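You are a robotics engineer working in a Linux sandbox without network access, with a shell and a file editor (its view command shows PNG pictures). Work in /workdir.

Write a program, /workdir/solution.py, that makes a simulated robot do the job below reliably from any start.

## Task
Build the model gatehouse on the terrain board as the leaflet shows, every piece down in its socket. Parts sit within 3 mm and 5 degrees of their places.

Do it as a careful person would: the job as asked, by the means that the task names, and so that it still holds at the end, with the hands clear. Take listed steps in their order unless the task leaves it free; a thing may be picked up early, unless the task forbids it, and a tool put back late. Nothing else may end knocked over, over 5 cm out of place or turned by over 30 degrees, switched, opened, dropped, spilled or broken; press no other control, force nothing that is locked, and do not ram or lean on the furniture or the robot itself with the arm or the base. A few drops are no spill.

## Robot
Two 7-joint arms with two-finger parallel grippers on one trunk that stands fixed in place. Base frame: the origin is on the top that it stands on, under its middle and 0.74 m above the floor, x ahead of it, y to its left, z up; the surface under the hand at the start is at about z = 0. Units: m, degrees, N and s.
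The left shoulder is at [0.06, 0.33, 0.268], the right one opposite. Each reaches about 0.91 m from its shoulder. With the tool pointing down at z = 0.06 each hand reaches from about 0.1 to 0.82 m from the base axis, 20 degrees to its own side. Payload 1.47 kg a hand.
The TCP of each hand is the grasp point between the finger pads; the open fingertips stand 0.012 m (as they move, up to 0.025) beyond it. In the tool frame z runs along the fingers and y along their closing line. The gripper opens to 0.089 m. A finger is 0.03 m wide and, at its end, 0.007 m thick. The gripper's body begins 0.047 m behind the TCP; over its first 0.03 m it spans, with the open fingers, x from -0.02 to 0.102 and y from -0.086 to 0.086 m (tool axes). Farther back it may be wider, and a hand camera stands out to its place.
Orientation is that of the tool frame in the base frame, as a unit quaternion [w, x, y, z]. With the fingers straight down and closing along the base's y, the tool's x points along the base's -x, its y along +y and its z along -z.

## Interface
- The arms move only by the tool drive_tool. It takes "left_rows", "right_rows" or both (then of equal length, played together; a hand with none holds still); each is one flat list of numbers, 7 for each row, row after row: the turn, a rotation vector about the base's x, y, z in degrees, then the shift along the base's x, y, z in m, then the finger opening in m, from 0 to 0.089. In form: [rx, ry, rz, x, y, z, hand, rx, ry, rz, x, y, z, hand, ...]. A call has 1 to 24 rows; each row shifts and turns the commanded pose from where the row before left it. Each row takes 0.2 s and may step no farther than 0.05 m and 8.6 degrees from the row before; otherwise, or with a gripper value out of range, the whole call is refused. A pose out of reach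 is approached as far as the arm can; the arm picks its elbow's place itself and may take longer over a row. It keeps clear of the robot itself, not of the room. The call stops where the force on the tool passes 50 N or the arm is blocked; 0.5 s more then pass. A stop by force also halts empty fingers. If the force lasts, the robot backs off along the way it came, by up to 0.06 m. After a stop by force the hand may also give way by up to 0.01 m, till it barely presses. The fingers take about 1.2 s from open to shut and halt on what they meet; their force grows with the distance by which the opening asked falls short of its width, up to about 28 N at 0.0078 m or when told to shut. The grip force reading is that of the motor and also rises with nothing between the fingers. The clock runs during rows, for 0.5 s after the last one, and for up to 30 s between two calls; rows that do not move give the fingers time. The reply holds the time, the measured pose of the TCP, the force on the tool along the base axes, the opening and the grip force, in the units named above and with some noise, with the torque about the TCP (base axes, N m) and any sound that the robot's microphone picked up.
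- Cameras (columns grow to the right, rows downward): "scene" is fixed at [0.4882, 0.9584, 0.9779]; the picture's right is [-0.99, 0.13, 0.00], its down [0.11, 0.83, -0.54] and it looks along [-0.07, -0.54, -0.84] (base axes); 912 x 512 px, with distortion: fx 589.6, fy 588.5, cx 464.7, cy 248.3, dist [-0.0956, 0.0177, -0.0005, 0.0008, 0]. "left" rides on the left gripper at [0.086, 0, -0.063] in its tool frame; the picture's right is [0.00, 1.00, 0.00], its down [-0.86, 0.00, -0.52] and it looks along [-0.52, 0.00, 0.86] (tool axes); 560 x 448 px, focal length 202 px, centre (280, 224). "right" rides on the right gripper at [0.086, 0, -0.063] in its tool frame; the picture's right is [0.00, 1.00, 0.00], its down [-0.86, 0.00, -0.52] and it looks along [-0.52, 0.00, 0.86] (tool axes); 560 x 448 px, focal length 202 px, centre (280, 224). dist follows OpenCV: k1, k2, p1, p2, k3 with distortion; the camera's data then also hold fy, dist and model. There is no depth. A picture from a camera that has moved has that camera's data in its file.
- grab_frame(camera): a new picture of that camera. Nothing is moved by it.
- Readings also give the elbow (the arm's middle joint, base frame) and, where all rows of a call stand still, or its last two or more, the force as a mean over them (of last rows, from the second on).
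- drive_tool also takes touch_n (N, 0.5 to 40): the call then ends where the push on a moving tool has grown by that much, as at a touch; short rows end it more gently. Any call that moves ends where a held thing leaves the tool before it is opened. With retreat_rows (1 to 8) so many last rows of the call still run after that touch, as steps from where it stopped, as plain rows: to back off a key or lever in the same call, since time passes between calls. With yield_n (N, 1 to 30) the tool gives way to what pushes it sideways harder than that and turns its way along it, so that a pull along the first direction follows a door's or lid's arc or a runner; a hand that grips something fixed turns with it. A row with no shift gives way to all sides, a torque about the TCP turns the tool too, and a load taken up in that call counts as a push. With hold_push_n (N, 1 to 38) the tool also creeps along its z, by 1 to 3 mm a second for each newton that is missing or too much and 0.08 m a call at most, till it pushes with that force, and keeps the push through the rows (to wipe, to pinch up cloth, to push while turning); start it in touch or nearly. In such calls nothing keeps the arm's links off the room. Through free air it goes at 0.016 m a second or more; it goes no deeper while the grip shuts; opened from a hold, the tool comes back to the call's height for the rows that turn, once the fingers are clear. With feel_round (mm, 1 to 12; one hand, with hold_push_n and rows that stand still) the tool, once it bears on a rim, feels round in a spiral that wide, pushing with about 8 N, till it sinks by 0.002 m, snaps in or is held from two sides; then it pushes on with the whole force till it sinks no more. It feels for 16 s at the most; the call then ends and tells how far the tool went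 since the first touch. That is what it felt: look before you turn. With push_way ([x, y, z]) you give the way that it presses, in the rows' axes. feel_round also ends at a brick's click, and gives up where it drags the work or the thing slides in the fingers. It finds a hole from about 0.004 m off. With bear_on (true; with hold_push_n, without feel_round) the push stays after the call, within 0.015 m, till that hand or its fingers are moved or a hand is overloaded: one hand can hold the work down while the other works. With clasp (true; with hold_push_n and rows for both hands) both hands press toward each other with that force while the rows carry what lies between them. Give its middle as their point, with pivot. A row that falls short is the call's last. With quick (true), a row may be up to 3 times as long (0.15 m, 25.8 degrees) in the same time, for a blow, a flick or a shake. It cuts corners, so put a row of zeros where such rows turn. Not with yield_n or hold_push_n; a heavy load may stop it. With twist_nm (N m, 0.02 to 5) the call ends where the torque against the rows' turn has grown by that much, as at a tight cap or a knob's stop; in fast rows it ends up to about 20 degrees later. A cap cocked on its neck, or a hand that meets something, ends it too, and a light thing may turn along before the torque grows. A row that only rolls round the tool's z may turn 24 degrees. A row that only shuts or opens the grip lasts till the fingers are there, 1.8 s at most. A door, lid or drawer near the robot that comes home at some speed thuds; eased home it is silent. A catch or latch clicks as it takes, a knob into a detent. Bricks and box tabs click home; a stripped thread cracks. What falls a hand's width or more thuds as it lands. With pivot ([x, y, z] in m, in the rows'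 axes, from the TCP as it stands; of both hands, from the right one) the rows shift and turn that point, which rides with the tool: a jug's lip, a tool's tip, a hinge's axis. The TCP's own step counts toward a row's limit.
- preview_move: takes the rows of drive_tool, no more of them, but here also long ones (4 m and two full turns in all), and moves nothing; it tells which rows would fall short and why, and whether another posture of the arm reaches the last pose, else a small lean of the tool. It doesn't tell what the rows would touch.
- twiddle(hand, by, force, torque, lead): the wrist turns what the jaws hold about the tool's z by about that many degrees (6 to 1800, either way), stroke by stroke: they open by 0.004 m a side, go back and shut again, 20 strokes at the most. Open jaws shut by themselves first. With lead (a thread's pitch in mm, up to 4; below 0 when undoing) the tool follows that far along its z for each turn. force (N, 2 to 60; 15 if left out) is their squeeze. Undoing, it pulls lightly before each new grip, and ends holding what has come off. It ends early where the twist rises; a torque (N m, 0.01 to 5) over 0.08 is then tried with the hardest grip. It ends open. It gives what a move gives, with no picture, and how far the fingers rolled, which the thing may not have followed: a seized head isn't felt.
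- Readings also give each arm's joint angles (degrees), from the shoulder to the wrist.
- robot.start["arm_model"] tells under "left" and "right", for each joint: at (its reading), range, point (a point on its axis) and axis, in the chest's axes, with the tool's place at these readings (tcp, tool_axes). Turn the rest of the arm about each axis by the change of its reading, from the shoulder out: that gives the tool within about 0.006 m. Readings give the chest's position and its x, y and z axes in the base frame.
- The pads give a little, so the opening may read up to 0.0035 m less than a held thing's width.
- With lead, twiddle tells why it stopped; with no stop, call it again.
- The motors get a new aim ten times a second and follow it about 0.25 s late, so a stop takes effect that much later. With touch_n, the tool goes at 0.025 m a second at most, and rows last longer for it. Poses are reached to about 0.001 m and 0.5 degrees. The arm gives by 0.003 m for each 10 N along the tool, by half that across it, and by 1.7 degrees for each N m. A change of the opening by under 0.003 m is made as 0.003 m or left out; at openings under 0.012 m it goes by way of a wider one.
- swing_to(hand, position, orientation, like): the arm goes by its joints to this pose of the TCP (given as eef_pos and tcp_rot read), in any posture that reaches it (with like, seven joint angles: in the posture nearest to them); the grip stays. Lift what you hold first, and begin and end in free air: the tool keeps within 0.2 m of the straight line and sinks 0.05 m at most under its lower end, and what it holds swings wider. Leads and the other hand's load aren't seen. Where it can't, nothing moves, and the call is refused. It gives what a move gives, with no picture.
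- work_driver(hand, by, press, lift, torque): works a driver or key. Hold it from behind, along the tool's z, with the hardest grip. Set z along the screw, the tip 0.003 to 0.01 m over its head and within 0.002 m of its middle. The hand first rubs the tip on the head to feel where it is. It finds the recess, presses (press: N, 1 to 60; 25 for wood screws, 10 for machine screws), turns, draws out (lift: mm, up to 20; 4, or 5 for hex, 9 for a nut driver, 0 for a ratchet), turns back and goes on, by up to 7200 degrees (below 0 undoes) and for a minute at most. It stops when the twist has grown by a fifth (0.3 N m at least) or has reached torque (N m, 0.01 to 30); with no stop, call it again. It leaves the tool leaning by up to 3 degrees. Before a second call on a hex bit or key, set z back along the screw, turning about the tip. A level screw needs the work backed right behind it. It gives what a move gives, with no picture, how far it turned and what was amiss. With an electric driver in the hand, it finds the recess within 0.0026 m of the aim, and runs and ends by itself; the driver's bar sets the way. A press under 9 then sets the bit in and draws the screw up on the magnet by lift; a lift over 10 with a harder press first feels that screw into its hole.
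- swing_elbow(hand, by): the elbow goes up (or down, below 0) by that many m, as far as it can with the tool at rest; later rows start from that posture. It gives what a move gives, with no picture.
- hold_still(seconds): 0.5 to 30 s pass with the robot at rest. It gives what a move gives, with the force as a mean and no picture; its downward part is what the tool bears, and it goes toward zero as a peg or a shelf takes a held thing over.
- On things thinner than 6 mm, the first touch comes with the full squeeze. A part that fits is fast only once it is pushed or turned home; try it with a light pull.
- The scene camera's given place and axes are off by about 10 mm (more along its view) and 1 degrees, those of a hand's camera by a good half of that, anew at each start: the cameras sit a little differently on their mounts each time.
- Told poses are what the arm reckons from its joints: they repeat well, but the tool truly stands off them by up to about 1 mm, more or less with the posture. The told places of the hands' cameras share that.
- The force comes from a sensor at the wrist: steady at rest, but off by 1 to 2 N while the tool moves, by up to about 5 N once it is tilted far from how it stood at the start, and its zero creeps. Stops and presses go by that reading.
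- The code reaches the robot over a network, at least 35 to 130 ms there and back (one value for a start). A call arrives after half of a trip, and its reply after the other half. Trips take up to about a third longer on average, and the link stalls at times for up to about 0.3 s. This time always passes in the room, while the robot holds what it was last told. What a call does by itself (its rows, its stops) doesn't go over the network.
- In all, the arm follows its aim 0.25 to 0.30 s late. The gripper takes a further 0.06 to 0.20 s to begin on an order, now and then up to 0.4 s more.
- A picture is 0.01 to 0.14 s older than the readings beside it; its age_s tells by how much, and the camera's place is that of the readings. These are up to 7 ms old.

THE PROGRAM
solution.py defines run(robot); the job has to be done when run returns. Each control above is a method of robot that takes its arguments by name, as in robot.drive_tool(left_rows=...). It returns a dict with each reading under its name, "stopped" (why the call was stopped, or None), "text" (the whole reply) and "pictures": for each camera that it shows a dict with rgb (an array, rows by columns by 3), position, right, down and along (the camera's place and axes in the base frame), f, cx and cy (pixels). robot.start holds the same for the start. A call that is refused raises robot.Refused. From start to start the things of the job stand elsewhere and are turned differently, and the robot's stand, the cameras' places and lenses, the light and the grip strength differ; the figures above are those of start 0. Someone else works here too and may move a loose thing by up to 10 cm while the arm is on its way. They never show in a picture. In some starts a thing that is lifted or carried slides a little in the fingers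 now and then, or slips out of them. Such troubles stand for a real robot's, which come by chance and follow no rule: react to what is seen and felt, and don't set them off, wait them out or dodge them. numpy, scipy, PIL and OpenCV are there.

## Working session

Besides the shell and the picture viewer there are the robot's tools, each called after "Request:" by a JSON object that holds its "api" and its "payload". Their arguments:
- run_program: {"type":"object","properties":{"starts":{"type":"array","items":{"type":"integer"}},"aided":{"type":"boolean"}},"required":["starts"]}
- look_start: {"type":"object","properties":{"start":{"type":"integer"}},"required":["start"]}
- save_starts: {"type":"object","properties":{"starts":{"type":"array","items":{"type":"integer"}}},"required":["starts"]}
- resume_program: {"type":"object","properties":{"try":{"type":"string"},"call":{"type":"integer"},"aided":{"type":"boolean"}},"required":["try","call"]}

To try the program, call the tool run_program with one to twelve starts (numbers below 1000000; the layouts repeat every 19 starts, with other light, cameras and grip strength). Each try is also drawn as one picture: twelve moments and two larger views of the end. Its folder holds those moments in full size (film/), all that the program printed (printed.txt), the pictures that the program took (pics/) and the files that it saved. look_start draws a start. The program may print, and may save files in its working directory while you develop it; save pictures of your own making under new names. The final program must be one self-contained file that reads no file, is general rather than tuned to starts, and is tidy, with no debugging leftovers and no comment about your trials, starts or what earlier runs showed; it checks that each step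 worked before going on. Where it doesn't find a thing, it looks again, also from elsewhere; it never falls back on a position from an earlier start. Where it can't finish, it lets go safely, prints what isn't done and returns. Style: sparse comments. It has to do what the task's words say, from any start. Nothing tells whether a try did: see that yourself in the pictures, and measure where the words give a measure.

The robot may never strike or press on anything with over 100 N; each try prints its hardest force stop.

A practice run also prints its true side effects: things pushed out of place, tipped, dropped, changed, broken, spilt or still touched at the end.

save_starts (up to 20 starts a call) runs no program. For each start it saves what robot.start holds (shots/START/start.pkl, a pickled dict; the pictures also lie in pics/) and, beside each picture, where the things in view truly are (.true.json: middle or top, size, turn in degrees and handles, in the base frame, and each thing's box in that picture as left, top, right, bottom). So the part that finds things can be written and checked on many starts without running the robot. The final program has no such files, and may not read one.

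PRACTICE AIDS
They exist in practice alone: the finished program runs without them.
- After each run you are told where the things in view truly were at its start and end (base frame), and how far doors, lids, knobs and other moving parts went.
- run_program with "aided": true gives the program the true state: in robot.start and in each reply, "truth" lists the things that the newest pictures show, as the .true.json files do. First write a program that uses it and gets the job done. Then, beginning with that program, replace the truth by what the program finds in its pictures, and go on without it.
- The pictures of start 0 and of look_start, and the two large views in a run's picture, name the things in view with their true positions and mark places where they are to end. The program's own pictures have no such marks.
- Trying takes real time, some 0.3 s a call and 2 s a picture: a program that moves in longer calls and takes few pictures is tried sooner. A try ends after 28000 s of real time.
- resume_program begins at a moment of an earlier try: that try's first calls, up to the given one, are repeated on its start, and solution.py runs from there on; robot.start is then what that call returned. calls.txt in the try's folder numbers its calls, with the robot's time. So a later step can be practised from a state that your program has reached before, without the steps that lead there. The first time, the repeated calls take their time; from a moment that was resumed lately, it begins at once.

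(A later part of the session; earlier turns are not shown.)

```bash
cd /workdir && ls && ls src && cat src/a_head.py src/b_arm.py
```

```text
all.py
ba.py
base.py
build.py
cal8.pkl
caps.txt
cu.py
cu2.py
cu3.py
dev.py
dims.py
dims2.py
edit.py
ex.py
hull.py
kin.py
leaf.py
leaf2.py
lib.py
ortho0.py
ov.py
pics
runs
shots
solution.py
src
start0
t1.py
t10.py
t2.py
t3.py
t4.py
t5.py
t6.py
t7.py
t8.py
t9.py
tail_log.py
tail_survey.py
tr.py
v
vis0.py
votes.pkl
a_head.py
b_arm.py
b_shapes.py
c_kit.py
d_vision.py
e_motion.py
f_survey.py
"""Builds the model gatehouse: looks the table over, then picks, places and checks piece by piece."""
import itertools
from functools import cached_property

import cv2
import numpy as np
from scipy import ndimage
from scipy.optimize import least_squares
from scipy.sparse.csgraph import dijkstra
from scipy.spatial import ConvexHull
from scipy.spatial.transform import Rotation

HANDS = ('left', 'right')
OTHER = {'left': 'right', 'right': 'left'}
MM = 0.001
DEG = np.pi / 180
UP = np.array([0.0, 0.0, 1.0])
TOOL_DOWN = np.diag([-1.0, 1.0, -1.0])
WIDE_OPEN = 0.089


class Trouble(Exception):
    """A step did not go as planned."""


# ---------------------------------------------------------------- geometry

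def rot(axis, angle):
    angle = np.asarray(angle, float)
    i, j = (axis + 1) % 3, (axis + 2) % 3
    R = np.zeros(angle.shape + (3, 3))
    R[..., axis, axis] = 1
    R[..., i, i] = R[..., j, j] = np.cos(angle)
    R[..., j, i] = np.sin(angle)
    R[..., i, j] = -R[..., j, i]
    return R


def pose(p=(0, 0, 0), R=np.eye(3)):
    p, R = np.asarray(p, float), np.asarray(R, float)
    T = np.zeros(np.broadcast_shapes(p.shape[:-1], R.shape[:-2]) + (4, 4))
    T[..., :3, :3], T[..., :3, 3], T[..., 3, 3] = R, p, 1
    return T


def inverse(T):
    return np.linalg.inv(T)


def apply(T, points):
    return points @ T[:3, :3].T + T[:3, 3]


def raised(T, by):
    return pose((0, 0, by)) @ T


def backed(T, by):
    return T @ pose((0, 0, -by))


def twist(step):
    return pose(step[3:], Rotation.from_rotvec(step[:3]).as_matrix())


def turn_between(A, B):
    return Rotation.from_matrix(B[..., :3, :3] @ np.swapaxes(A[..., :3, :3], -1, -2)).as_rotvec()


def apart(A, B):
    return length(A[:3, 3] - B[:3, 3]), length(turn_between(A, B))


def wrap(angle):
    return (angle + np.pi) % (2 * np.pi) - np.pi


def length(v):
    return np.linalg.norm(v, axis=-1)


def unit(v):
    return v / np.maximum(length(v), 1e-12)[..., None]


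def grid(xs, ys, z=0.0):
    return np.stack(np.broadcast_arrays(*np.meshgrid(xs, ys, indexing='ij'), z), -1)


def outside(offset, half):
    """Signed distance from a box, given the offset from its middle."""
    out = np.abs(offset) - half
    return length(np.maximum(out, 0)) + np.minimum(out.max(-1), 0)


class Solid:
    """Boxes with rounded edges; a box of no size is a ball. The first axis of frames lists alternatives."""

    def __init__(self, frames, halves, pads=0.0):
        self.frames = frames if frames.ndim == 4 else frames[None]
        count = self.frames.shape[1]
        self.halves, self.pads = np.broadcast_to(halves, (count, 3)), np.broadcast_to(pads, count)

    @classmethod
    def boxes(cls, lo, hi, pad=0.0):
        lo, hi = np.atleast_2d(lo, hi)
        return cls(pose((lo + hi) / 2), np.abs(hi - lo) / 2, pad)

    @classmethod
    def rod(cls, a, b, radius):
        return cls(pose(np.linspace(a, b, int(length(np.subtract(a, b)) / radius) + 2)), 0.0, radius)

    @classmethod
    def join(cls, solids):
        count, = np.broadcast_shapes(*(len(s.frames) for s in solids))
        return cls(np.concatenate([np.broadcast_to(s.frames, (count,) + s.frames.shape[1:]) for s in solids], 1),
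                   np.vstack([s.halves for s in solids]), np.hstack([s.pads for s in solids]))

    def __add__(self, other):
        return Solid.join([self, other])

    def at(self, T):
        return Solid(T[..., None, :, :] @ self.frames, self.halves, self.pads)

    def gap(self, other, enough=0.03):
        """Least distance to the other solid for each alternative, never overrated and capped at enough."""
        count, = np.broadcast_shapes(len(self.frames), len(other.frames))
        here, there = self.frames[..., :3, 3], other.frames[..., :3, 3]
        square = (here ** 2).sum(-1)[:, :, None] + (there ** 2).sum(-1)[:, None] - 2 * here @ there.swapaxes(1, 2)
        span = (length(self.halves) + self.pads)[:, None] + length(other.halves) + other.pads + enough
        n, i, j = np.nonzero(square < span ** 2)
        A, B = self.frames[n % len(self.frames), i], other.frames[n % len(other.frames), j]
        a, b, pads, way = self.halves[i], other.halves[j], self.pads[i] + other.pads[j], B[:, :3, 3] - A[:, :3, 3]
        in_a, in_b = (np.einsum('nk,nkl->nl', way, F[:, :3, :3]) for F in (A, B))
        gap = np.maximum(outside(in_a, a) - length(b), outside(in_b, b) - length(a))
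        k = np.flatnonzero((gap - pads < enough) & a.any(1) & b.any(1))
        R = A[k, :3, :3].swapaxes(1, 2) @ B[k, :3, :3]
        own, theirs = np.broadcast_to(np.eye(3), R.shape), R.swapaxes(1, 2)
        axes = unit(np.hstack([own, theirs, np.cross(own[:, :, None], theirs[:, None]).reshape(-1, 9, 3) + 1e-9]))
        split = np.abs(axes @ in_a[k, :, None]) - np.abs(axes) @ a[k, :, None] - np.abs(axes @ R) @ b[k, :, None]
        gap[k] = np.maximum(gap[k], split.max(1)[:, 0])
        least = np.full(count, enough)
        np.minimum.at(least, n, gap - pads)
        return least


# ---------------------------------------------------------------- the robot's body

SHOULDER = {'left': np.array([0.06, 0.33, 0.268]), 'right': np.array([0.06, -0.33, 0.268])}
JOINT_SIGN = {'left': np.array([-1, 1, -1, 1, -1, 1, -1]), 'right': np.ones(7)}
LIMITS = np.radians([[-172, -113, -172, 35, -172, -92, -172], [172, 115, 172, 176, 172, 175, 172]])
UPPER = np.array([0.0525, 0, 0.293])
FORE = np.array([-0.0775, 0, 0.3425])
WRIST = np.array([-0.076, 0, 0.247])
CAMERA = np.array([0.086, 0, -0.063])

# Rods of the left arm, link by link: two ends and a radius in mm. The right arm mirrors them.
RODS = [[((0, 0, 0), (0, -50, 0), 53)],
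        [((0, -80, 0), (0, -80, 110), 46), ((0, -40, 110), (0, 0, 110), 50), ((0, 0, 150), (0, 0, 190), 47)],
        [((10, 0, 220), (52, 0, 293), 48)],
        [((0, 35, 0), (0, 70, 0), 46), ((-25, 70, 25), (-77, 70, 70), 43), ((-77, 35, 70), (-77, 0, 70), 45),
         ((-77, 0, 110), (-77, 0, 160), 43)],
        [((0, 0, -160), (0, 70, -90), 30), ((0, 70, -60), (0, 60, 0), 33)],
        [((0, 35, 0), (0, 0, 0), 42), ((-38, 0, 0), (-76, 0, 0), 43), ((-76, 0, 40), (-76, 0, 70), 41)]]
LINKS = {hand: [Solid.join([Solid.rod(np.multiply(a, flip) * MM, np.multiply(b, flip) * MM, r * MM) for a, b, r in link])
                for link in RODS] for hand, flip in zip(HANDS, ((1, 1, 1), (1, -1, 1)))}
STANDS = {hand: (Solid.rod((0, 0, -0.24), (0, 0, -0.04), 0.051)
                 + Solid.boxes(np.array([-0.1, -0.025, -0.268]), np.array([0, 0.025, -0.2]))
                 + Solid.rod((0, 0, -0.275), (0, 0, -0.27), 0.064)).at(pose(SHOULDER[hand])) for hand in HANDS}
MAST = (Solid.rod((0, 0, 0), (0, 0, 0.01), 0.055) + Solid.rod((0, 0, 0.05), (-0.18, 0, 0.9), 0.03)
        + Solid.boxes(np.array([[-0.115, -0.025, 0.06], [-0.25, -0.1, 0.82]]),
                      np.array([[0.065, 0.025, 0.11], [-0.03, 0.1, 1.0]])))
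PALM = Solid.boxes(np.array([[-28, -54, -75], [-38, -54, -178], [-58, -17, -118]]) * MM,
                   np.array([[28, 54, -45], [38, 54, -75], [-34, 17, -82]]) * MM)
CAMERA_BODY = Solid.boxes(np.array([[70, -15, -100], [34, -10, -128]]) * MM,
                          np.array([[112, 15, -56], [90, 10, -88]]) * MM)
FINGER = Solid.boxes(np.array([[-15, 0, -9], [-15, 0, -45], [-13, 0, -78], [-13, 20, -82]]) * MM,
                     np.array([[15, 7, 0], [15, 14, -9], [13, 28, -40], [13, 50, -52]]) * MM)


def tip_reach(opening):
    return np.sqrt(0.05 ** 2 - (opening / 2 - 0.0105) ** 2) - 0.0248


def fingers(opening):
    one = FINGER.at(pose(np.stack([0 * opening, opening / 2, tip_reach(opening)], -1)))
    return one + one.at(pose(R=rot(2, np.pi)))


def gripper(opening):
    return Solid.join([PALM, CAMERA_BODY, fingers(opening)])


def link_frames(hand, q):
    offsets = (SHOULDER[hand], (0, 0, 0), (0, 0, 0), UPPER, FORE, (0, 0, 0), WRIST)
    frames, T = [], np.eye(4)
    for i, offset in enumerate(offsets):
        T = T @ pose(offset, rot(1 if i % 2 else 2, q[..., i] + (np.pi if i == 6 else 0)))
        frames.append(T)
    return frames


def link_solids(hand, frames):
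    return [link.at(T) for link, T in zip(LINKS[hand], frames)]


def postures(hand, T):
    """Joint solutions for a tool pose, swept over the last joint."""
    R, reach = T[:3, :3], T[:3, 3] - SHOULDER[hand]
    side = R.T @ np.cross(UP, reach)
    q7 = np.tile(wrap(np.arctan2(side[0], side[1]) + np.arange(0, 360, 5) * DEG), 2)
    branch = np.repeat([1, -1], len(q7) // 2)
    R6 = R @ rot(2, -q7 - np.pi)
    wrist = reach - R6 @ WRIST
    a, b = length(UPPER), length(FORE)
    bend = ((wrist ** 2).sum(1) - a * a - b * b) / (2 * a * b)
    q4 = np.arccos(np.clip(bend, -1, 1)) + np.arctan2(UPPER[0], UPPER[2]) - np.arctan2(FORE[0], FORE[2])
    local, wrist, y6 = unit(FORE + rot(1, -q4) @ UPPER), unit(wrist), R6[..., 1]
    along = (wrist * y6).sum(1)
    u = unit(y6 - along[:, None] * wrist)
    lean = -local[:, 2] * along / (local[:, 0] * np.sqrt(np.maximum(1 - along ** 2, 0)) + 1e-12)
    across = branch * np.sqrt(np.maximum(1 - lean ** 2, 0))
    z4 = local[:, 2:] * wrist + local[:, :1] * (lean[:, None] * u + across[:, None] * np.cross(wrist, u))
    x4 = unit(wrist - local[:, 2:] * z4) * np.sign(local[:, :1])
    R4 = np.stack([x4, np.cross(z4, x4), z4], -1)
    R3, Rw = R4 @ rot(1, -q4), R4.swapaxes(1, 2) @ R6
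    q = np.stack([np.arctan2(R3[:, 1, 2], R3[:, 0, 2]), np.arccos(np.clip(R3[:, 2, 2], -1, 1)),
                  np.arctan2(R3[:, 2, 1], -R3[:, 2, 0]), q4, np.arctan2(-Rw[:, 0, 1], Rw[:, 1, 1]),
                  np.arctan2(-Rw[:, 2, 0], Rw[:, 2, 2]), q7], 1)[(np.abs(bend) < 1) & (np.abs(lean) <= 1)]
    q = np.vstack([q, wrap(q * [1, -1, 1, 1, 1, 1, 1] + [np.pi, 0, np.pi, 0, 0, 0, 0])])
    return q[within_limits(q)]


def within_limits(q):
    return ((q > LIMITS[0]) & (q < LIMITS[1])).all(-1)


def follow(hand, q, T):
    """Where the postures q end up when the tool is led to T, and which of them get there."""
    for _ in range(7):
        frames = link_frames(hand, q)
        tool = frames[-1]
        miss = np.hstack([T[..., :3, 3] - tool[:, :3, 3], turn_between(tool, T)])
        arrived = length(miss) < 0.5 * MM
        if arrived.all():
            break
        axes = np.stack([F[:, :3, 1 if i % 2 else 2] for i, F in enumerate(frames)], 1)
        levers = np.stack([tool[:, :3, 3] - F[:, :3, 3] for F in frames], 1)
        J = np.concatenate([np.cross(axes, levers), axes], 2)
        step = (J @ np.linalg.solve(J.swapaxes(1, 2) @ J + 1e-5 * np.eye(6), miss[..., None]))[..., 0]
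        q = q + step / np.maximum(np.abs(step).max(1, keepdims=True) / 0.3, 1)
    return q, arrived & within_limits(q)


def strain(q):
    """Zero for an arm with its elbow up and all joints well within their range."""
    room = np.minimum(q - LIMITS[0], LIMITS[1] - q) / (18 * DEG)
    return (0.6 * q[..., 2] ** 2 + 0.6 * q[..., 4] ** 2 + (np.maximum(1 - room, 0) ** 2).sum(-1)
            + 0.5 * np.maximum(1 - np.abs(q[..., 5]) / (20 * DEG), 0))


def arm_gap(hand, frames, tool, world):
    """Clearance of the links from the world, and of the forearm and the tool from the arm's own root."""
    links = link_solids(hand, frames)
    root = Solid.join([STANDS[hand]] + links[:2])
    return np.minimum(Solid.join(links).gap(world), Solid.join(links[4:] + [tool]).gap(root))
```

```bash
cd /workdir && cat src/c_kit.py src/d_vision.py
```

```text
# ---------------------------------------------------------------- the kit (sizes in mm)

def box(sx, sy, z0, z1, colour, x=0, y=0):
    return [(x - sx / 2, y - sy / 2, z0, x + sx / 2, y + sy / 2, z1, colour)]


def pierced(boxes, holes):
    """The boxes with upright holes (width, depth, x, y) cut through them."""
    for sx, sy, x, y in holes:
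        rest = []
        for x0, y0, z0, x1, y1, z1, colour in boxes:
            a, b = np.clip([x - sx / 2, x + sx / 2], x0, x1)
            c, d = np.clip([y - sy / 2, y + sy / 2], y0, y1)
            around = [(x0, y0, a, y1), (b, y0, x1, y1), (a, y0, b, c), (a, d, b, y1)]
            rest += [(p, q, z0, r, s, z1, colour) for p, q, r, s in (around if a < b and c < d else [(x0, y0, x1, y1)])
                     if p < r and q < s]
        boxes = rest
    return boxes


class Shape:
    """A thing made of boxes that stands on z = 0 and looks the same in so many turns about z."""

    def __init__(self, name, solid, paint=(), turns=2):
        self.name = name
        self.turns = pose(R=rot(2, np.arange(turns) * 2 * np.pi / turns))
        boxes = list(solid) + list(paint)
        self.lo, self.hi = (np.array([b[k:k + 3] for b in boxes], float) * MM for k in (0, 3))
        self.colours = np.array([list(COLOURS).index(b[6]) for b in boxes])
        lo, hi = self.lo[:len(solid)], self.hi[:len(solid)]
        self.solid, self.bounds = Solid.boxes(lo, hi), Solid.boxes(lo.min(0), hi.max(0))
        self.size, self.middle = hi.max(0) - lo.min(0), (lo.min(0) + hi.max(0)) / 2
        self.radius = length(self.size) / 2
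        self.corners = np.array([c for ends in zip(lo, hi) for c in itertools.product(*zip(*ends))])
        share = (hi - lo).prod(1) / (hi - lo).prod(1).sum()
        self.balance = share @ (lo + hi) / 2
        random = np.random.default_rng(0)
        k = random.choice(len(lo), 200 if self.radius > 0.1 else 60, p=share)
        self.inner = lo[k] + (hi - lo)[k] * random.uniform(0.07, 0.93, (len(k), 3))

    @cached_property
    def edges(self):
        """Points along the outer edges, shuffled, and the edges' directions there."""
        points, axes, eye = [], [], np.eye(3)
        for (lo, hi), axis in itertools.product(zip(self.lo, self.hi), range(3)):
            count = round((hi - lo)[axis] / max(2 * MM, self.radius / 50))
            spans = list(zip(lo, hi))
            spans[axis] = lo[axis] + (np.arange(count) + 0.5) / max(count, 1) * (hi - lo)[axis]
            points += itertools.product(*spans)
            axes += [axis] * (4 * count)
        points, axes = np.array(points), np.array(axes)
        beside = [points + (a * eye[axes - 1] + b * eye[axes - 2]) * 0.04 * MM for a in (-1, 1) for b in (-1, 1)]
        filled = sum(((p[:, None] >= self.lo) & (p[:, None] <= self.hi)).all(2).any(1) for p in beside)
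        sharp = np.random.default_rng(0).permutation(np.flatnonzero(filled == 1))
        return points[sharp], eye[axes[sharp]]

    @cached_property
    def rests(self):
        """The ways it can lie on a flat top, upright first, each with its middle over the origin."""
        hull, downs = ConvexHull(self.corners), [-UP]
        for *down, offset in hull.equations[np.argsort(-hull.equations[:, :3] @ self.balance - hull.equations[:, 3])]:
            below = self.balance - np.multiply(down, np.dot(down, self.balance) + offset)
            ring = np.cross(down, np.vstack([np.eye(3), -np.eye(3)])) * 1.5 * MM
            steady = ((below + ring) @ hull.equations[:, :3].T + hull.equations[:, 3]).max() < 1e-6
            if steady and (self.turns[:, :3, :3] @ down @ np.transpose(downs)).max() < np.cos(12 * DEG):
                downs.append(np.array(down))
        tips = [pose(R=Rotation.align_vectors([-UP], [down])[0].as_matrix()) for down in downs]
        return [pose((*-apply(T, self.middle)[:2], -apply(T, self.corners)[:, 2].min())) @ T for T in tips]

    def cast(self, origin, rays):
        """How far along each ray it is first hit, and on which box."""
        scale = (1 / np.where(np.abs(rays) < 1e-9, 1e-9, rays)).T.astype(np.float32)
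        a, b = (scale[:, :, None] * (ends - origin).T[:, None].astype(np.float32) for ends in (self.lo, self.hi))
        enter, leave = np.minimum(a, b).max(0), np.maximum(a, b).min(0)
        enter[(enter > leave) | (enter < 0)] = np.inf
        return enter.min(1), enter.argmin(1)


class Thing:
    def __init__(self, shape, T):
        self.shape, self.T = shape, T

    @property
    def middle(self):
        return apply(self.T, self.shape.middle)

    @property
    def bounds(self):
        return self.shape.bounds.at(self.T)

    def off(self, T):
        """Distance and angle from a pose, whichever way round it stands."""
        return min((apart(self.T, T @ turn) for turn in self.shape.turns), key=lambda off: off[1])


def storey(colour, top, windows):
    solid = (box(40, 40, 0, 7, colour) + box(52, 52, 7, top - 7, colour)
             + pierced(box(52, 52, top - 7, top, colour), [(41.2, 41.2, 0, 0)]))
    paint = [b for at, wide, z0, z1 in windows
             for b in box(wide, 52.3, z0, z1, 'black', x=at) + box(52.3, wide, z0, z1, 'black', y=at)]
    return Shape(f'{colour} storey', solid, paint, turns=4)


# Brightness, redness and yellowness (logarithms, against the table top), each with its spread.
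COLOURS = {'wood': ((-0.05, 0, 0), (0.3, 0.05, 0.09)), 'beige': ((-0.4, 0.02, 0.03), (0.45, 0.06, 0.12)),
           'grey': ((-0.8, -0.19, -0.35), (0.5, 0.06, 0.1)), 'red': ((-1.1, 0.65, -0.3), (0.5, 0.2, 0.15)),
           'brown': ((-1.2, 0.25, -0.05), (0.5, 0.13, 0.14)), 'tan': ((-0.7, 0.2, 0.05), (0.45, 0.1, 0.12)),
           'yellow': ((-0.6, 0.08, 0.8), (0.5, 0.12, 0.3)), 'blue': ((-0.6, -0.6, -0.65), (0.5, 0.22, 0.2)),
           'black': ((-1.5, -0.13, -0.25), (0.5, 0.1, 0.15)), 'green': ((-0.7, -0.5, 0.3), (0.45, 0.15, 0.2)),
           'sand': ((-0.45, 0, -0.05), (0.35, 0.07, 0.1)), 'white': ((0.05, -0.16, -0.29), (0.35, 0.06, 0.09))}

GREY = storey('grey', 57, [(0, 3, 18, 41)])
BEIGE = storey('beige', 47, [(-10, 6, 17, 32), (10, 6, 17, 32)])
BATTLEMENT = Shape('battlement', box(40, 40, 0, 7, 'grey') + box(57, 57, 7, 10, 'grey')
                   + pierced(box(57, 57, 10, 20, 'grey'), [(15.2, 15.2, 0, 0)])
                   + pierced(box(57, 57, 20, 29, 'grey'), [(47, 47, 0, 0), (10.5, 57, -11.25, 0), (10.5, 57, 11.25, 0),
                                                           (57, 10.5, 0, -11.25), (57, 10.5, 0, 11.25)]), turns=4)
ROOF = Shape('roof', box(40, 40, 0, 7, 'red') + box(57, 57, 7, 13, 'red')
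             + [b for i in range(9) for b in box(51.5 - 5.55 * i, 51.5 - 5.55 * i, 13 + 5 * i, 18 + 5 * i, 'red')], turns=4)
WALL = Shape('curtain wall', box(16, 74, 0, 46, 'grey')
             + [b for y in (-31.5, -10.5, 10.5, 31.5) for b in box(16, 11, 46, 54, 'grey', y=y)])
ARCH = Shape('gate arch', pierced(box(78, 22, 47, 69, 'beige'), [(41.2, 5.2, 0, 0)])
             + [b for s in (-1, 1) for b in box(22.8, 22, 7, 47, 'beige', x=27.6 * s) + box(14, 16, 0, 7, 'beige', x=30 * s)])
PORTCULLIS = Shape('portcullis', box(40, 4, 0, 80, 'black'))
BANNER = Shape('banner', box(14, 14, 0, 14, 'brown') + box(4, 4, 14, 78, 'brown') + box(26, 5, 38, 71, 'yellow')
               + box(30, 5, 71, 74, 'brown'), box(8, 5.3, 38, 71, 'blue'))
CHEST = Shape('chest', box(34, 22, 0, 25, 'brown') + box(34, 20, 25, 28, 'brown'),
              [b for x in (-11, 0, 11) for b in box(2.5, 22.3, 9, 28.15, 'yellow', x=x)])
BRIDGE = Shape('bridge', box(40, 64, 0, 9, 'brown') + box(3, 64, 9, 17, 'brown', x=-18.5) + box(3, 64, 9, 17, 'brown', x=18.5))
BLOCK = Shape('slotted block', box(60, 40, 0, 4, 'tan') + pierced(box(60, 40, 4, 24, 'tan'), [(42, 5, 0, 0)]))
LEAFLET = Shape('leaflet', box(420, 1, 0, 292, 'white'), turns=1)
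LEAFLET_LEAN = pose((0, -0.0965, 0), rot(0, -25 * DEG))
LEAFLET_STAND = Solid.boxes(np.array([-0.21, 0, 0]), np.array([0.21, 0.1, 0.265])).at(inverse(LEAFLET_LEAN))

BOARD_TOP = 22
SOCKETS = [(35.2, 23.2, 0, 65), (41.2, 65.2, 0, -62)] + [
    socket for s in (-1, 1) for socket in ((17.2, 75.2, 68 * s, 58), (41.2, 41.2, 68 * s, -10), (15.2, 17.2, 30 * s, -10))]
BOARD = Shape('board', box(254, 214, 0, 15, 'black') + pierced(box(250, 210, 15, BOARD_TOP, 'green'), SOCKETS),
              box(41.2, 65.2, 15, 15.1, 'blue', y=-62)
              + pierced(box(250, 34, 22, 22.1, 'blue', y=-63) + box(100, 96.5, 22, 22.1, 'sand', y=48.25)
                        + box(36, 105, 22, 22.1, 'sand', y=-52.5), SOCKETS), turns=1)

# The leaflet's steps: each piece, its place on the board (seen from the moat) and how deep it goes in.
STEPS = [(CHEST, (0, 65, 15), 7), (WALL, (-68, 58, 15), 7), (WALL, (68, 58, 15), 7),
         (ARCH, (0, -10, 15), 7), (PORTCULLIS, (0, -10, 22), 62),
         (GREY, (-68, -10, 15), 7), (GREY, (68, -10, 15), 7), (BEIGE, (-68, -10, 65), 7), (BEIGE, (68, -10, 65), 7),
         (BATTLEMENT, (-68, -10, 105), 7), (BEIGE, (68, -10, 105), 7),
         (BANNER, (-68, -10, 115), 10), (ROOF, (68, -10, 145), 7), (BRIDGE, (0, -62, 15), 7)]


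# ---------------------------------------------------------------- seeing

TABLE_RGB = np.array([180.0, 150.0, 104.0])
DIRECTIONS = 8
BALL = unit(np.array([p for p in itertools.product((-1.0, 0, 1), repeat=3) if any(p)]))


def tint(rgb):
    r, g, b = np.moveaxis(np.log(rgb + 6.0) - np.log(TABLE_RGB + 6), -1, 0)
    return np.stack([(r + g + b) / 3, r - g, g - b], -1)


def likeness_table():
    tints = tint(np.stack(np.meshgrid(*[np.arange(2, 256, 4)] * 3, indexing='ij'), -1).reshape(-1, 3))
    grain = 0.012 * np.exp(-tints[:, :1])
    miss = [(((tints - mean) / np.hypot(spread, grain)) ** 2).sum(1) for mean, spread in COLOURS.values()]
    return (1 / (1 + (np.array(miss) / 7) ** 3)).astype(np.float32)


LIKENESS = likeness_table()


def camera_pose(picture):
    axes = np.transpose([picture[k] for k in ('right', 'down', 'along')])
    return pose(picture['position'], Rotation.from_matrix(axes).as_matrix())


class Camera:
    def __init__(self):
        self.fix, self.slack = np.eye(4), 0.007
        self.wood = TABLE_RGB


class View:
    """One picture, free of distortion and colour cast, with the robot masked out."""

    def __init__(self, picture, camera, robot):
        self.camera, self.told = camera, camera_pose(picture)
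        self.focal = np.array([picture['f'], picture.get('fy', picture['f'])])
        self.centre = np.array([picture['cx'], picture['cy']]) - 0.5
        rgb = np.ascontiguousarray(picture['rgb'], np.uint8)
        if 'dist' in picture:
            K = np.eye(3)
            K[:2] = np.column_stack([np.diag(self.focal), self.centre])
            rgb = cv2.undistort(rgb, K, np.asarray(picture['dist'], float))
        self.free = self.mask(robot, rgb.shape[:2])
        rgb = cv2.GaussianBlur(rgb.astype(np.float32), (0, 0), 0.6)
        pixels = rgb[self.free][::7]
        bright, red, yellow = tint(pixels).T
        wood = (bright > -0.7) & (np.abs(red) < 0.15) & (np.abs(yellow - 0.05) < 0.2)
        if wood.sum() > 2000:
            camera.wood = np.median(pixels[wood], 0)
        self.rgb = rgb * (TABLE_RGB / camera.wood).astype(np.float32)
        self.codes = (np.clip(self.rgb, 0, 255).astype(np.int32) >> 2) @ np.array([4096, 64, 1], np.int32)

    @property
    def T(self):
        return self.told @ self.camera.fix

    def mask(self, robot, size):
        free = np.full(size, 255, np.uint8)
        for F, half, pad in zip(inverse(self.T) @ robot.frames[0], robot.halves, robot.pads):
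            points = apply(F, np.sign(BALL) * half + BALL * pad * 1.1)
            if points[:, 2].max() > 0.01:
                uv = points[:, :2] / np.maximum(points[:, 2:], 0.01) * self.focal + self.centre
                cv2.fillConvexPoly(free, cv2.convexHull(uv.round().astype(np.int32)), 0)
        free[[0, -1]] = free[:, [0, -1]] = 0
        return cv2.erode(free, np.ones((5, 5))) > 0

    def project(self, points):
        T = self.T
        seen = (points - T[:3, 3]) @ T[:3, :3]
        return np.where(seen[..., 2:] > 0.01, seen[..., :2] / np.maximum(seen[..., 2:], 0.01) * self.focal + self.centre, -9)

    def pixel(self, points):
        """Row and column of each point; those out of the picture land on its masked rim."""
        uv = np.clip(self.project(points) + 0.5, 0, np.subtract(self.free.shape[::-1], 1)).astype(np.int32)
        return uv[..., 1], uv[..., 0]

    def shows(self, points, things=()):
        seen, eye = self.free[self.pixel(points)], self.T[:3, 3]
        rays = points - eye
        for thing in things:
            k = np.flatnonzero(seen & (length(np.cross(unit(rays), thing.middle - eye)) < thing.shape.radius))
            if len(k):
                hit = thing.shape.cast(apply(inverse(thing.T), eye), rays[k] @ thing.T[:3, :3])[0]
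                seen[k] = hit > 1 - 0.5 * MM / length(rays[k])
        return seen

    def like(self, colour):
        return LIKENESS[list(COLOURS).index(colour)][self.codes]

    def normals(self, points, tangents):
        along = unit(self.project(points + tangents * 1e-4) - self.project(points))
        return along[:, ::-1] * [-1, 1]

    @cached_property
    def edge_maps(self):
        """For each direction, how clear an edge across it runs near each pixel."""
        level = cv2.blur(self.rgb.mean(2), (5, 5)) + 25
        gx, gy = (cv2.Sobel(self.rgb, -1, *d) / (8 * level[..., None]) for d in ((1, 0), (0, 1)))
        a, b = (cv2.GaussianBlur(m.mean(2), (0, 0), 0.7) for m in (gx * gx - gy * gy, 2 * gx * gy))
        power = np.hypot(a, b) + 1e-9
        maps = []
        for angle in np.arange(DIRECTIONS) * 2 * np.pi / DIRECTIONS:
            aligned = np.maximum(a * np.cos(angle) + b * np.sin(angle), 0) / power
            clear = cv2.GaussianBlur((power / (power + 0.025 ** 2) * aligned ** 3).astype(np.float32), (0, 0), 0.8)
            maps.append(np.where(self.free, clear * 255, 60).astype(np.uint8))
        return np.array(maps)

    def nearest_edges(self, uv, normals, reach):
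        """Offset along each normal to the clearest edge within reach pixels, and its contrast."""
        steps = np.arange(-reach - 1.5, reach + 1.6, 0.5)
        line = uv[:, None] + steps[:, None] * normals[:, None]
        profile = sum(cv2.remap(self.rgb, (line + side * normals[:, None, ::-1] * [-1, 1]).astype(np.float32), None,
                                cv2.INTER_CUBIC, borderMode=cv2.BORDER_REPLICATE) for side in (-1, 0, 1)) / 3
        slope = length(profile[:, 2:] - profile[:, :-2]) / (1.7 * (profile.mean((1, 2))[:, None] + 25))
        before, at, after, steps = slope[:, :-2], slope[:, 1:-1], slope[:, 2:], steps[2:-2]
        worth = np.sqrt(at) * ((at > before) & (at >= after)) * np.exp(-(steps / reach) ** 2)
        k = np.arange(len(uv)), worth.argmax(1)
        fraction = (before[k] - after[k]) / np.minimum(2 * (before[k] - 2 * at[k] + after[k]), -1e-9)
        return steps[k[1]] + 0.5 * np.clip(fraction, -1, 1), np.where(worth[k] > 0, at[k], 0)


def visible_edges(view, thing, others=(), limit=None):
    points, tangents = (a[:limit] for a in thing.shape.edges)
    points, tangents = apply(thing.T, points), tangents @ thing.T[:3, :3].T
    seen = view.shows(points, [thing, *others])
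    seen &= np.abs((unit(points - view.T[:3, 3]) * tangents).sum(1)) < 0.97
    return points[seen], tangents[seen]


def visible_faces(view, thing):
    eye = apply(inverse(thing.T), view.T[:3, 3])
    rays = thing.shape.inner - eye
    hit, k = thing.shape.cast(eye, rays)
    return apply(thing.T, eye + rays * np.minimum(hit, 1)[:, None]), thing.shape.colours[k]


def best_views(views, point, things=(), count=4):
    """The nearest views that show the surroundings of a point."""
    probes = point + BALL * [0.025, 0.025, 0.005]
    views = sorted(views, key=lambda view: length(view.T[:3, 3] - point))
    return list(itertools.islice((view for view in views if view.shows(probes, things).mean() > 0.7), count))


def search(shape, starts, offsets, views):
    """Tries each start pose at each offset; gives the best pose of each start, the likeliest first."""
    found = []
    for T in starts:
        thing, score = Thing(shape, T), np.zeros(len(offsets))
        for view in views:
            points, tangents = visible_edges(view, thing, limit=450 if shape.radius > 0.1 else 150)
            if len(points):
                normals = view.normals(points, tangents)
                way = np.round(np.arctan2(normals[:, 1], normals[:, 0]) / np.pi * DIRECTIONS).astype(int) % DIRECTIONS
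                score += view.edge_maps[(way, *view.pixel(points + offsets[:, None]))].mean(1) / 255
            points, colours = visible_faces(view, thing)
            pixel = view.pixel(points + offsets[:, None])
            score += 0.7 * np.where(view.free[pixel], LIKENESS[colours, view.codes[pixel]], 0.3).mean(1)
        found.append((score.max() / len(views), pose(offsets[score.argmax()]) @ T))
    return sorted(found, key=lambda f: -f[0])


def spun(rest, point, span=2 * np.pi, step=10 * DEG):
    return pose(point, rot(2, np.arange(0, span - 1e-6, step))) @ rest


def patch(span, step):
    steps = np.arange(-span, span + 1e-6, step)
    return grid(steps, steps).reshape(-1, 3)


def align(things, views, others, pivot, spread, reaches=(5, 3, 2, 1.5)):
    """The motion that lays the things' edges on those in the views.

    spread is how far they may be off: degrees about and mm along the axes of the pivot."""
    spread = np.multiply(spread, [DEG] * 3 + [MM] * 3)
    edges = [[np.vstack(a) for a in zip(*(visible_edges(view, t, [o for o in (*things, *others) if o is not t])
                                          for t in things))] for view in views]
    total = np.zeros(6)
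    for reach in reaches:
        motion, rows = pivot @ twist(total) @ inverse(pivot), [np.zeros((0, 8))]
        for view, (points, tangents) in zip(views, edges):
            if len(points):
                points = apply(motion, points)
                uv, normals = view.project(points), view.normals(points, tangents @ motion[:3, :3].T)
                offset, contrast = view.nearest_edges(uv, normals, reach)
                pull = np.stack([((view.project(points + axis * 1e-5) - uv) * normals).sum(1) * 1e5
                                 for axis in pivot[:3, :3].T], 1)
                rows.append(np.column_stack([np.cross(apply(inverse(pivot), points), pull), pull, offset,
                                             contrast ** 2 / (contrast ** 2 + 0.03 ** 2)]))
        rows = np.vstack(rows)
        J, offset, trust, step = rows[:, :6] * spread, rows[:, 6], rows[:, 7], np.zeros(6)
        for tolerance in reach * np.array([1, 0.6, 0.4, 0.3, 0.3]):
            weight = trust / (1 + ((offset - J @ step) / tolerance) ** 2) ** 2 / tolerance ** 2 / 8
            step = np.linalg.solve((J.T * weight) @ J + np.eye(6), (J.T * weight) @ offset - total / (spread + 1e-12))
        total += step * spread
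    return pivot @ twist(total) @ inverse(pivot)


def settle(thing, views, others, spread=(0, 0, 10, 8, 8, 0), reaches=(5, 3, 2, 1.5)):
    """The thing where the views show it, by default shifted and turned on its level."""
    return Thing(thing.shape, align([thing], views, others, pose(thing.middle), spread, reaches) @ thing.T)


def evidence(thing, views, others=()):
    """How well the views bear a thing out, from 0 to 1, by its edges and its colours."""
    edge, colour = [np.zeros(12)], [np.zeros(2)]
    for view in views:
        points, tangents = visible_edges(view, thing, others)
        if len(points):
            offset, contrast = view.nearest_edges(view.project(points), view.normals(points, tangents), 2)
            pixel = view.focal[0] / length(thing.middle - view.T[:3, 3]) * MM
            edge.append(contrast ** 2 / (contrast ** 2 + 0.02 ** 2) / (1 + (offset / np.hypot(0.7, 0.6 * pixel)) ** 4))
        points, colours = visible_faces(view, thing)
        colour.append(LIKENESS[colours, view.codes[view.pixel(points)]][view.shows(points, others)])
    return np.hstack(edge).mean(), np.hstack(colour).mean()


def peaks(heat, spacing, floor, count):
    """Cells that top their surroundings, the highest first."""
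    tops = np.argwhere((heat == ndimage.maximum_filter(heat, spacing)) & (heat > floor))
    return [tuple(cell) for cell in tops[np.argsort(-heat[tuple(tops.T)])][:count]]


def on_plane(views, cells, measure, things=(), reach=1.3):
    """Mean of a measure of each view over the cells, nearer views counting more, and the weight behind it."""
    total, weight = np.zeros(cells.shape[:-1]), np.zeros(cells.shape[:-1])
    for view in views:
        distance = length(cells - view.T[:3, 3])
        near = distance < reach
        share = view.shows(cells[near], things) * (view.focal[0] / distance[near] / 600) ** 2
        total[near] += share * measure(view)[view.pixel(cells[near])]
        weight[near] += share
    return total / (weight + 1e-9), weight
```

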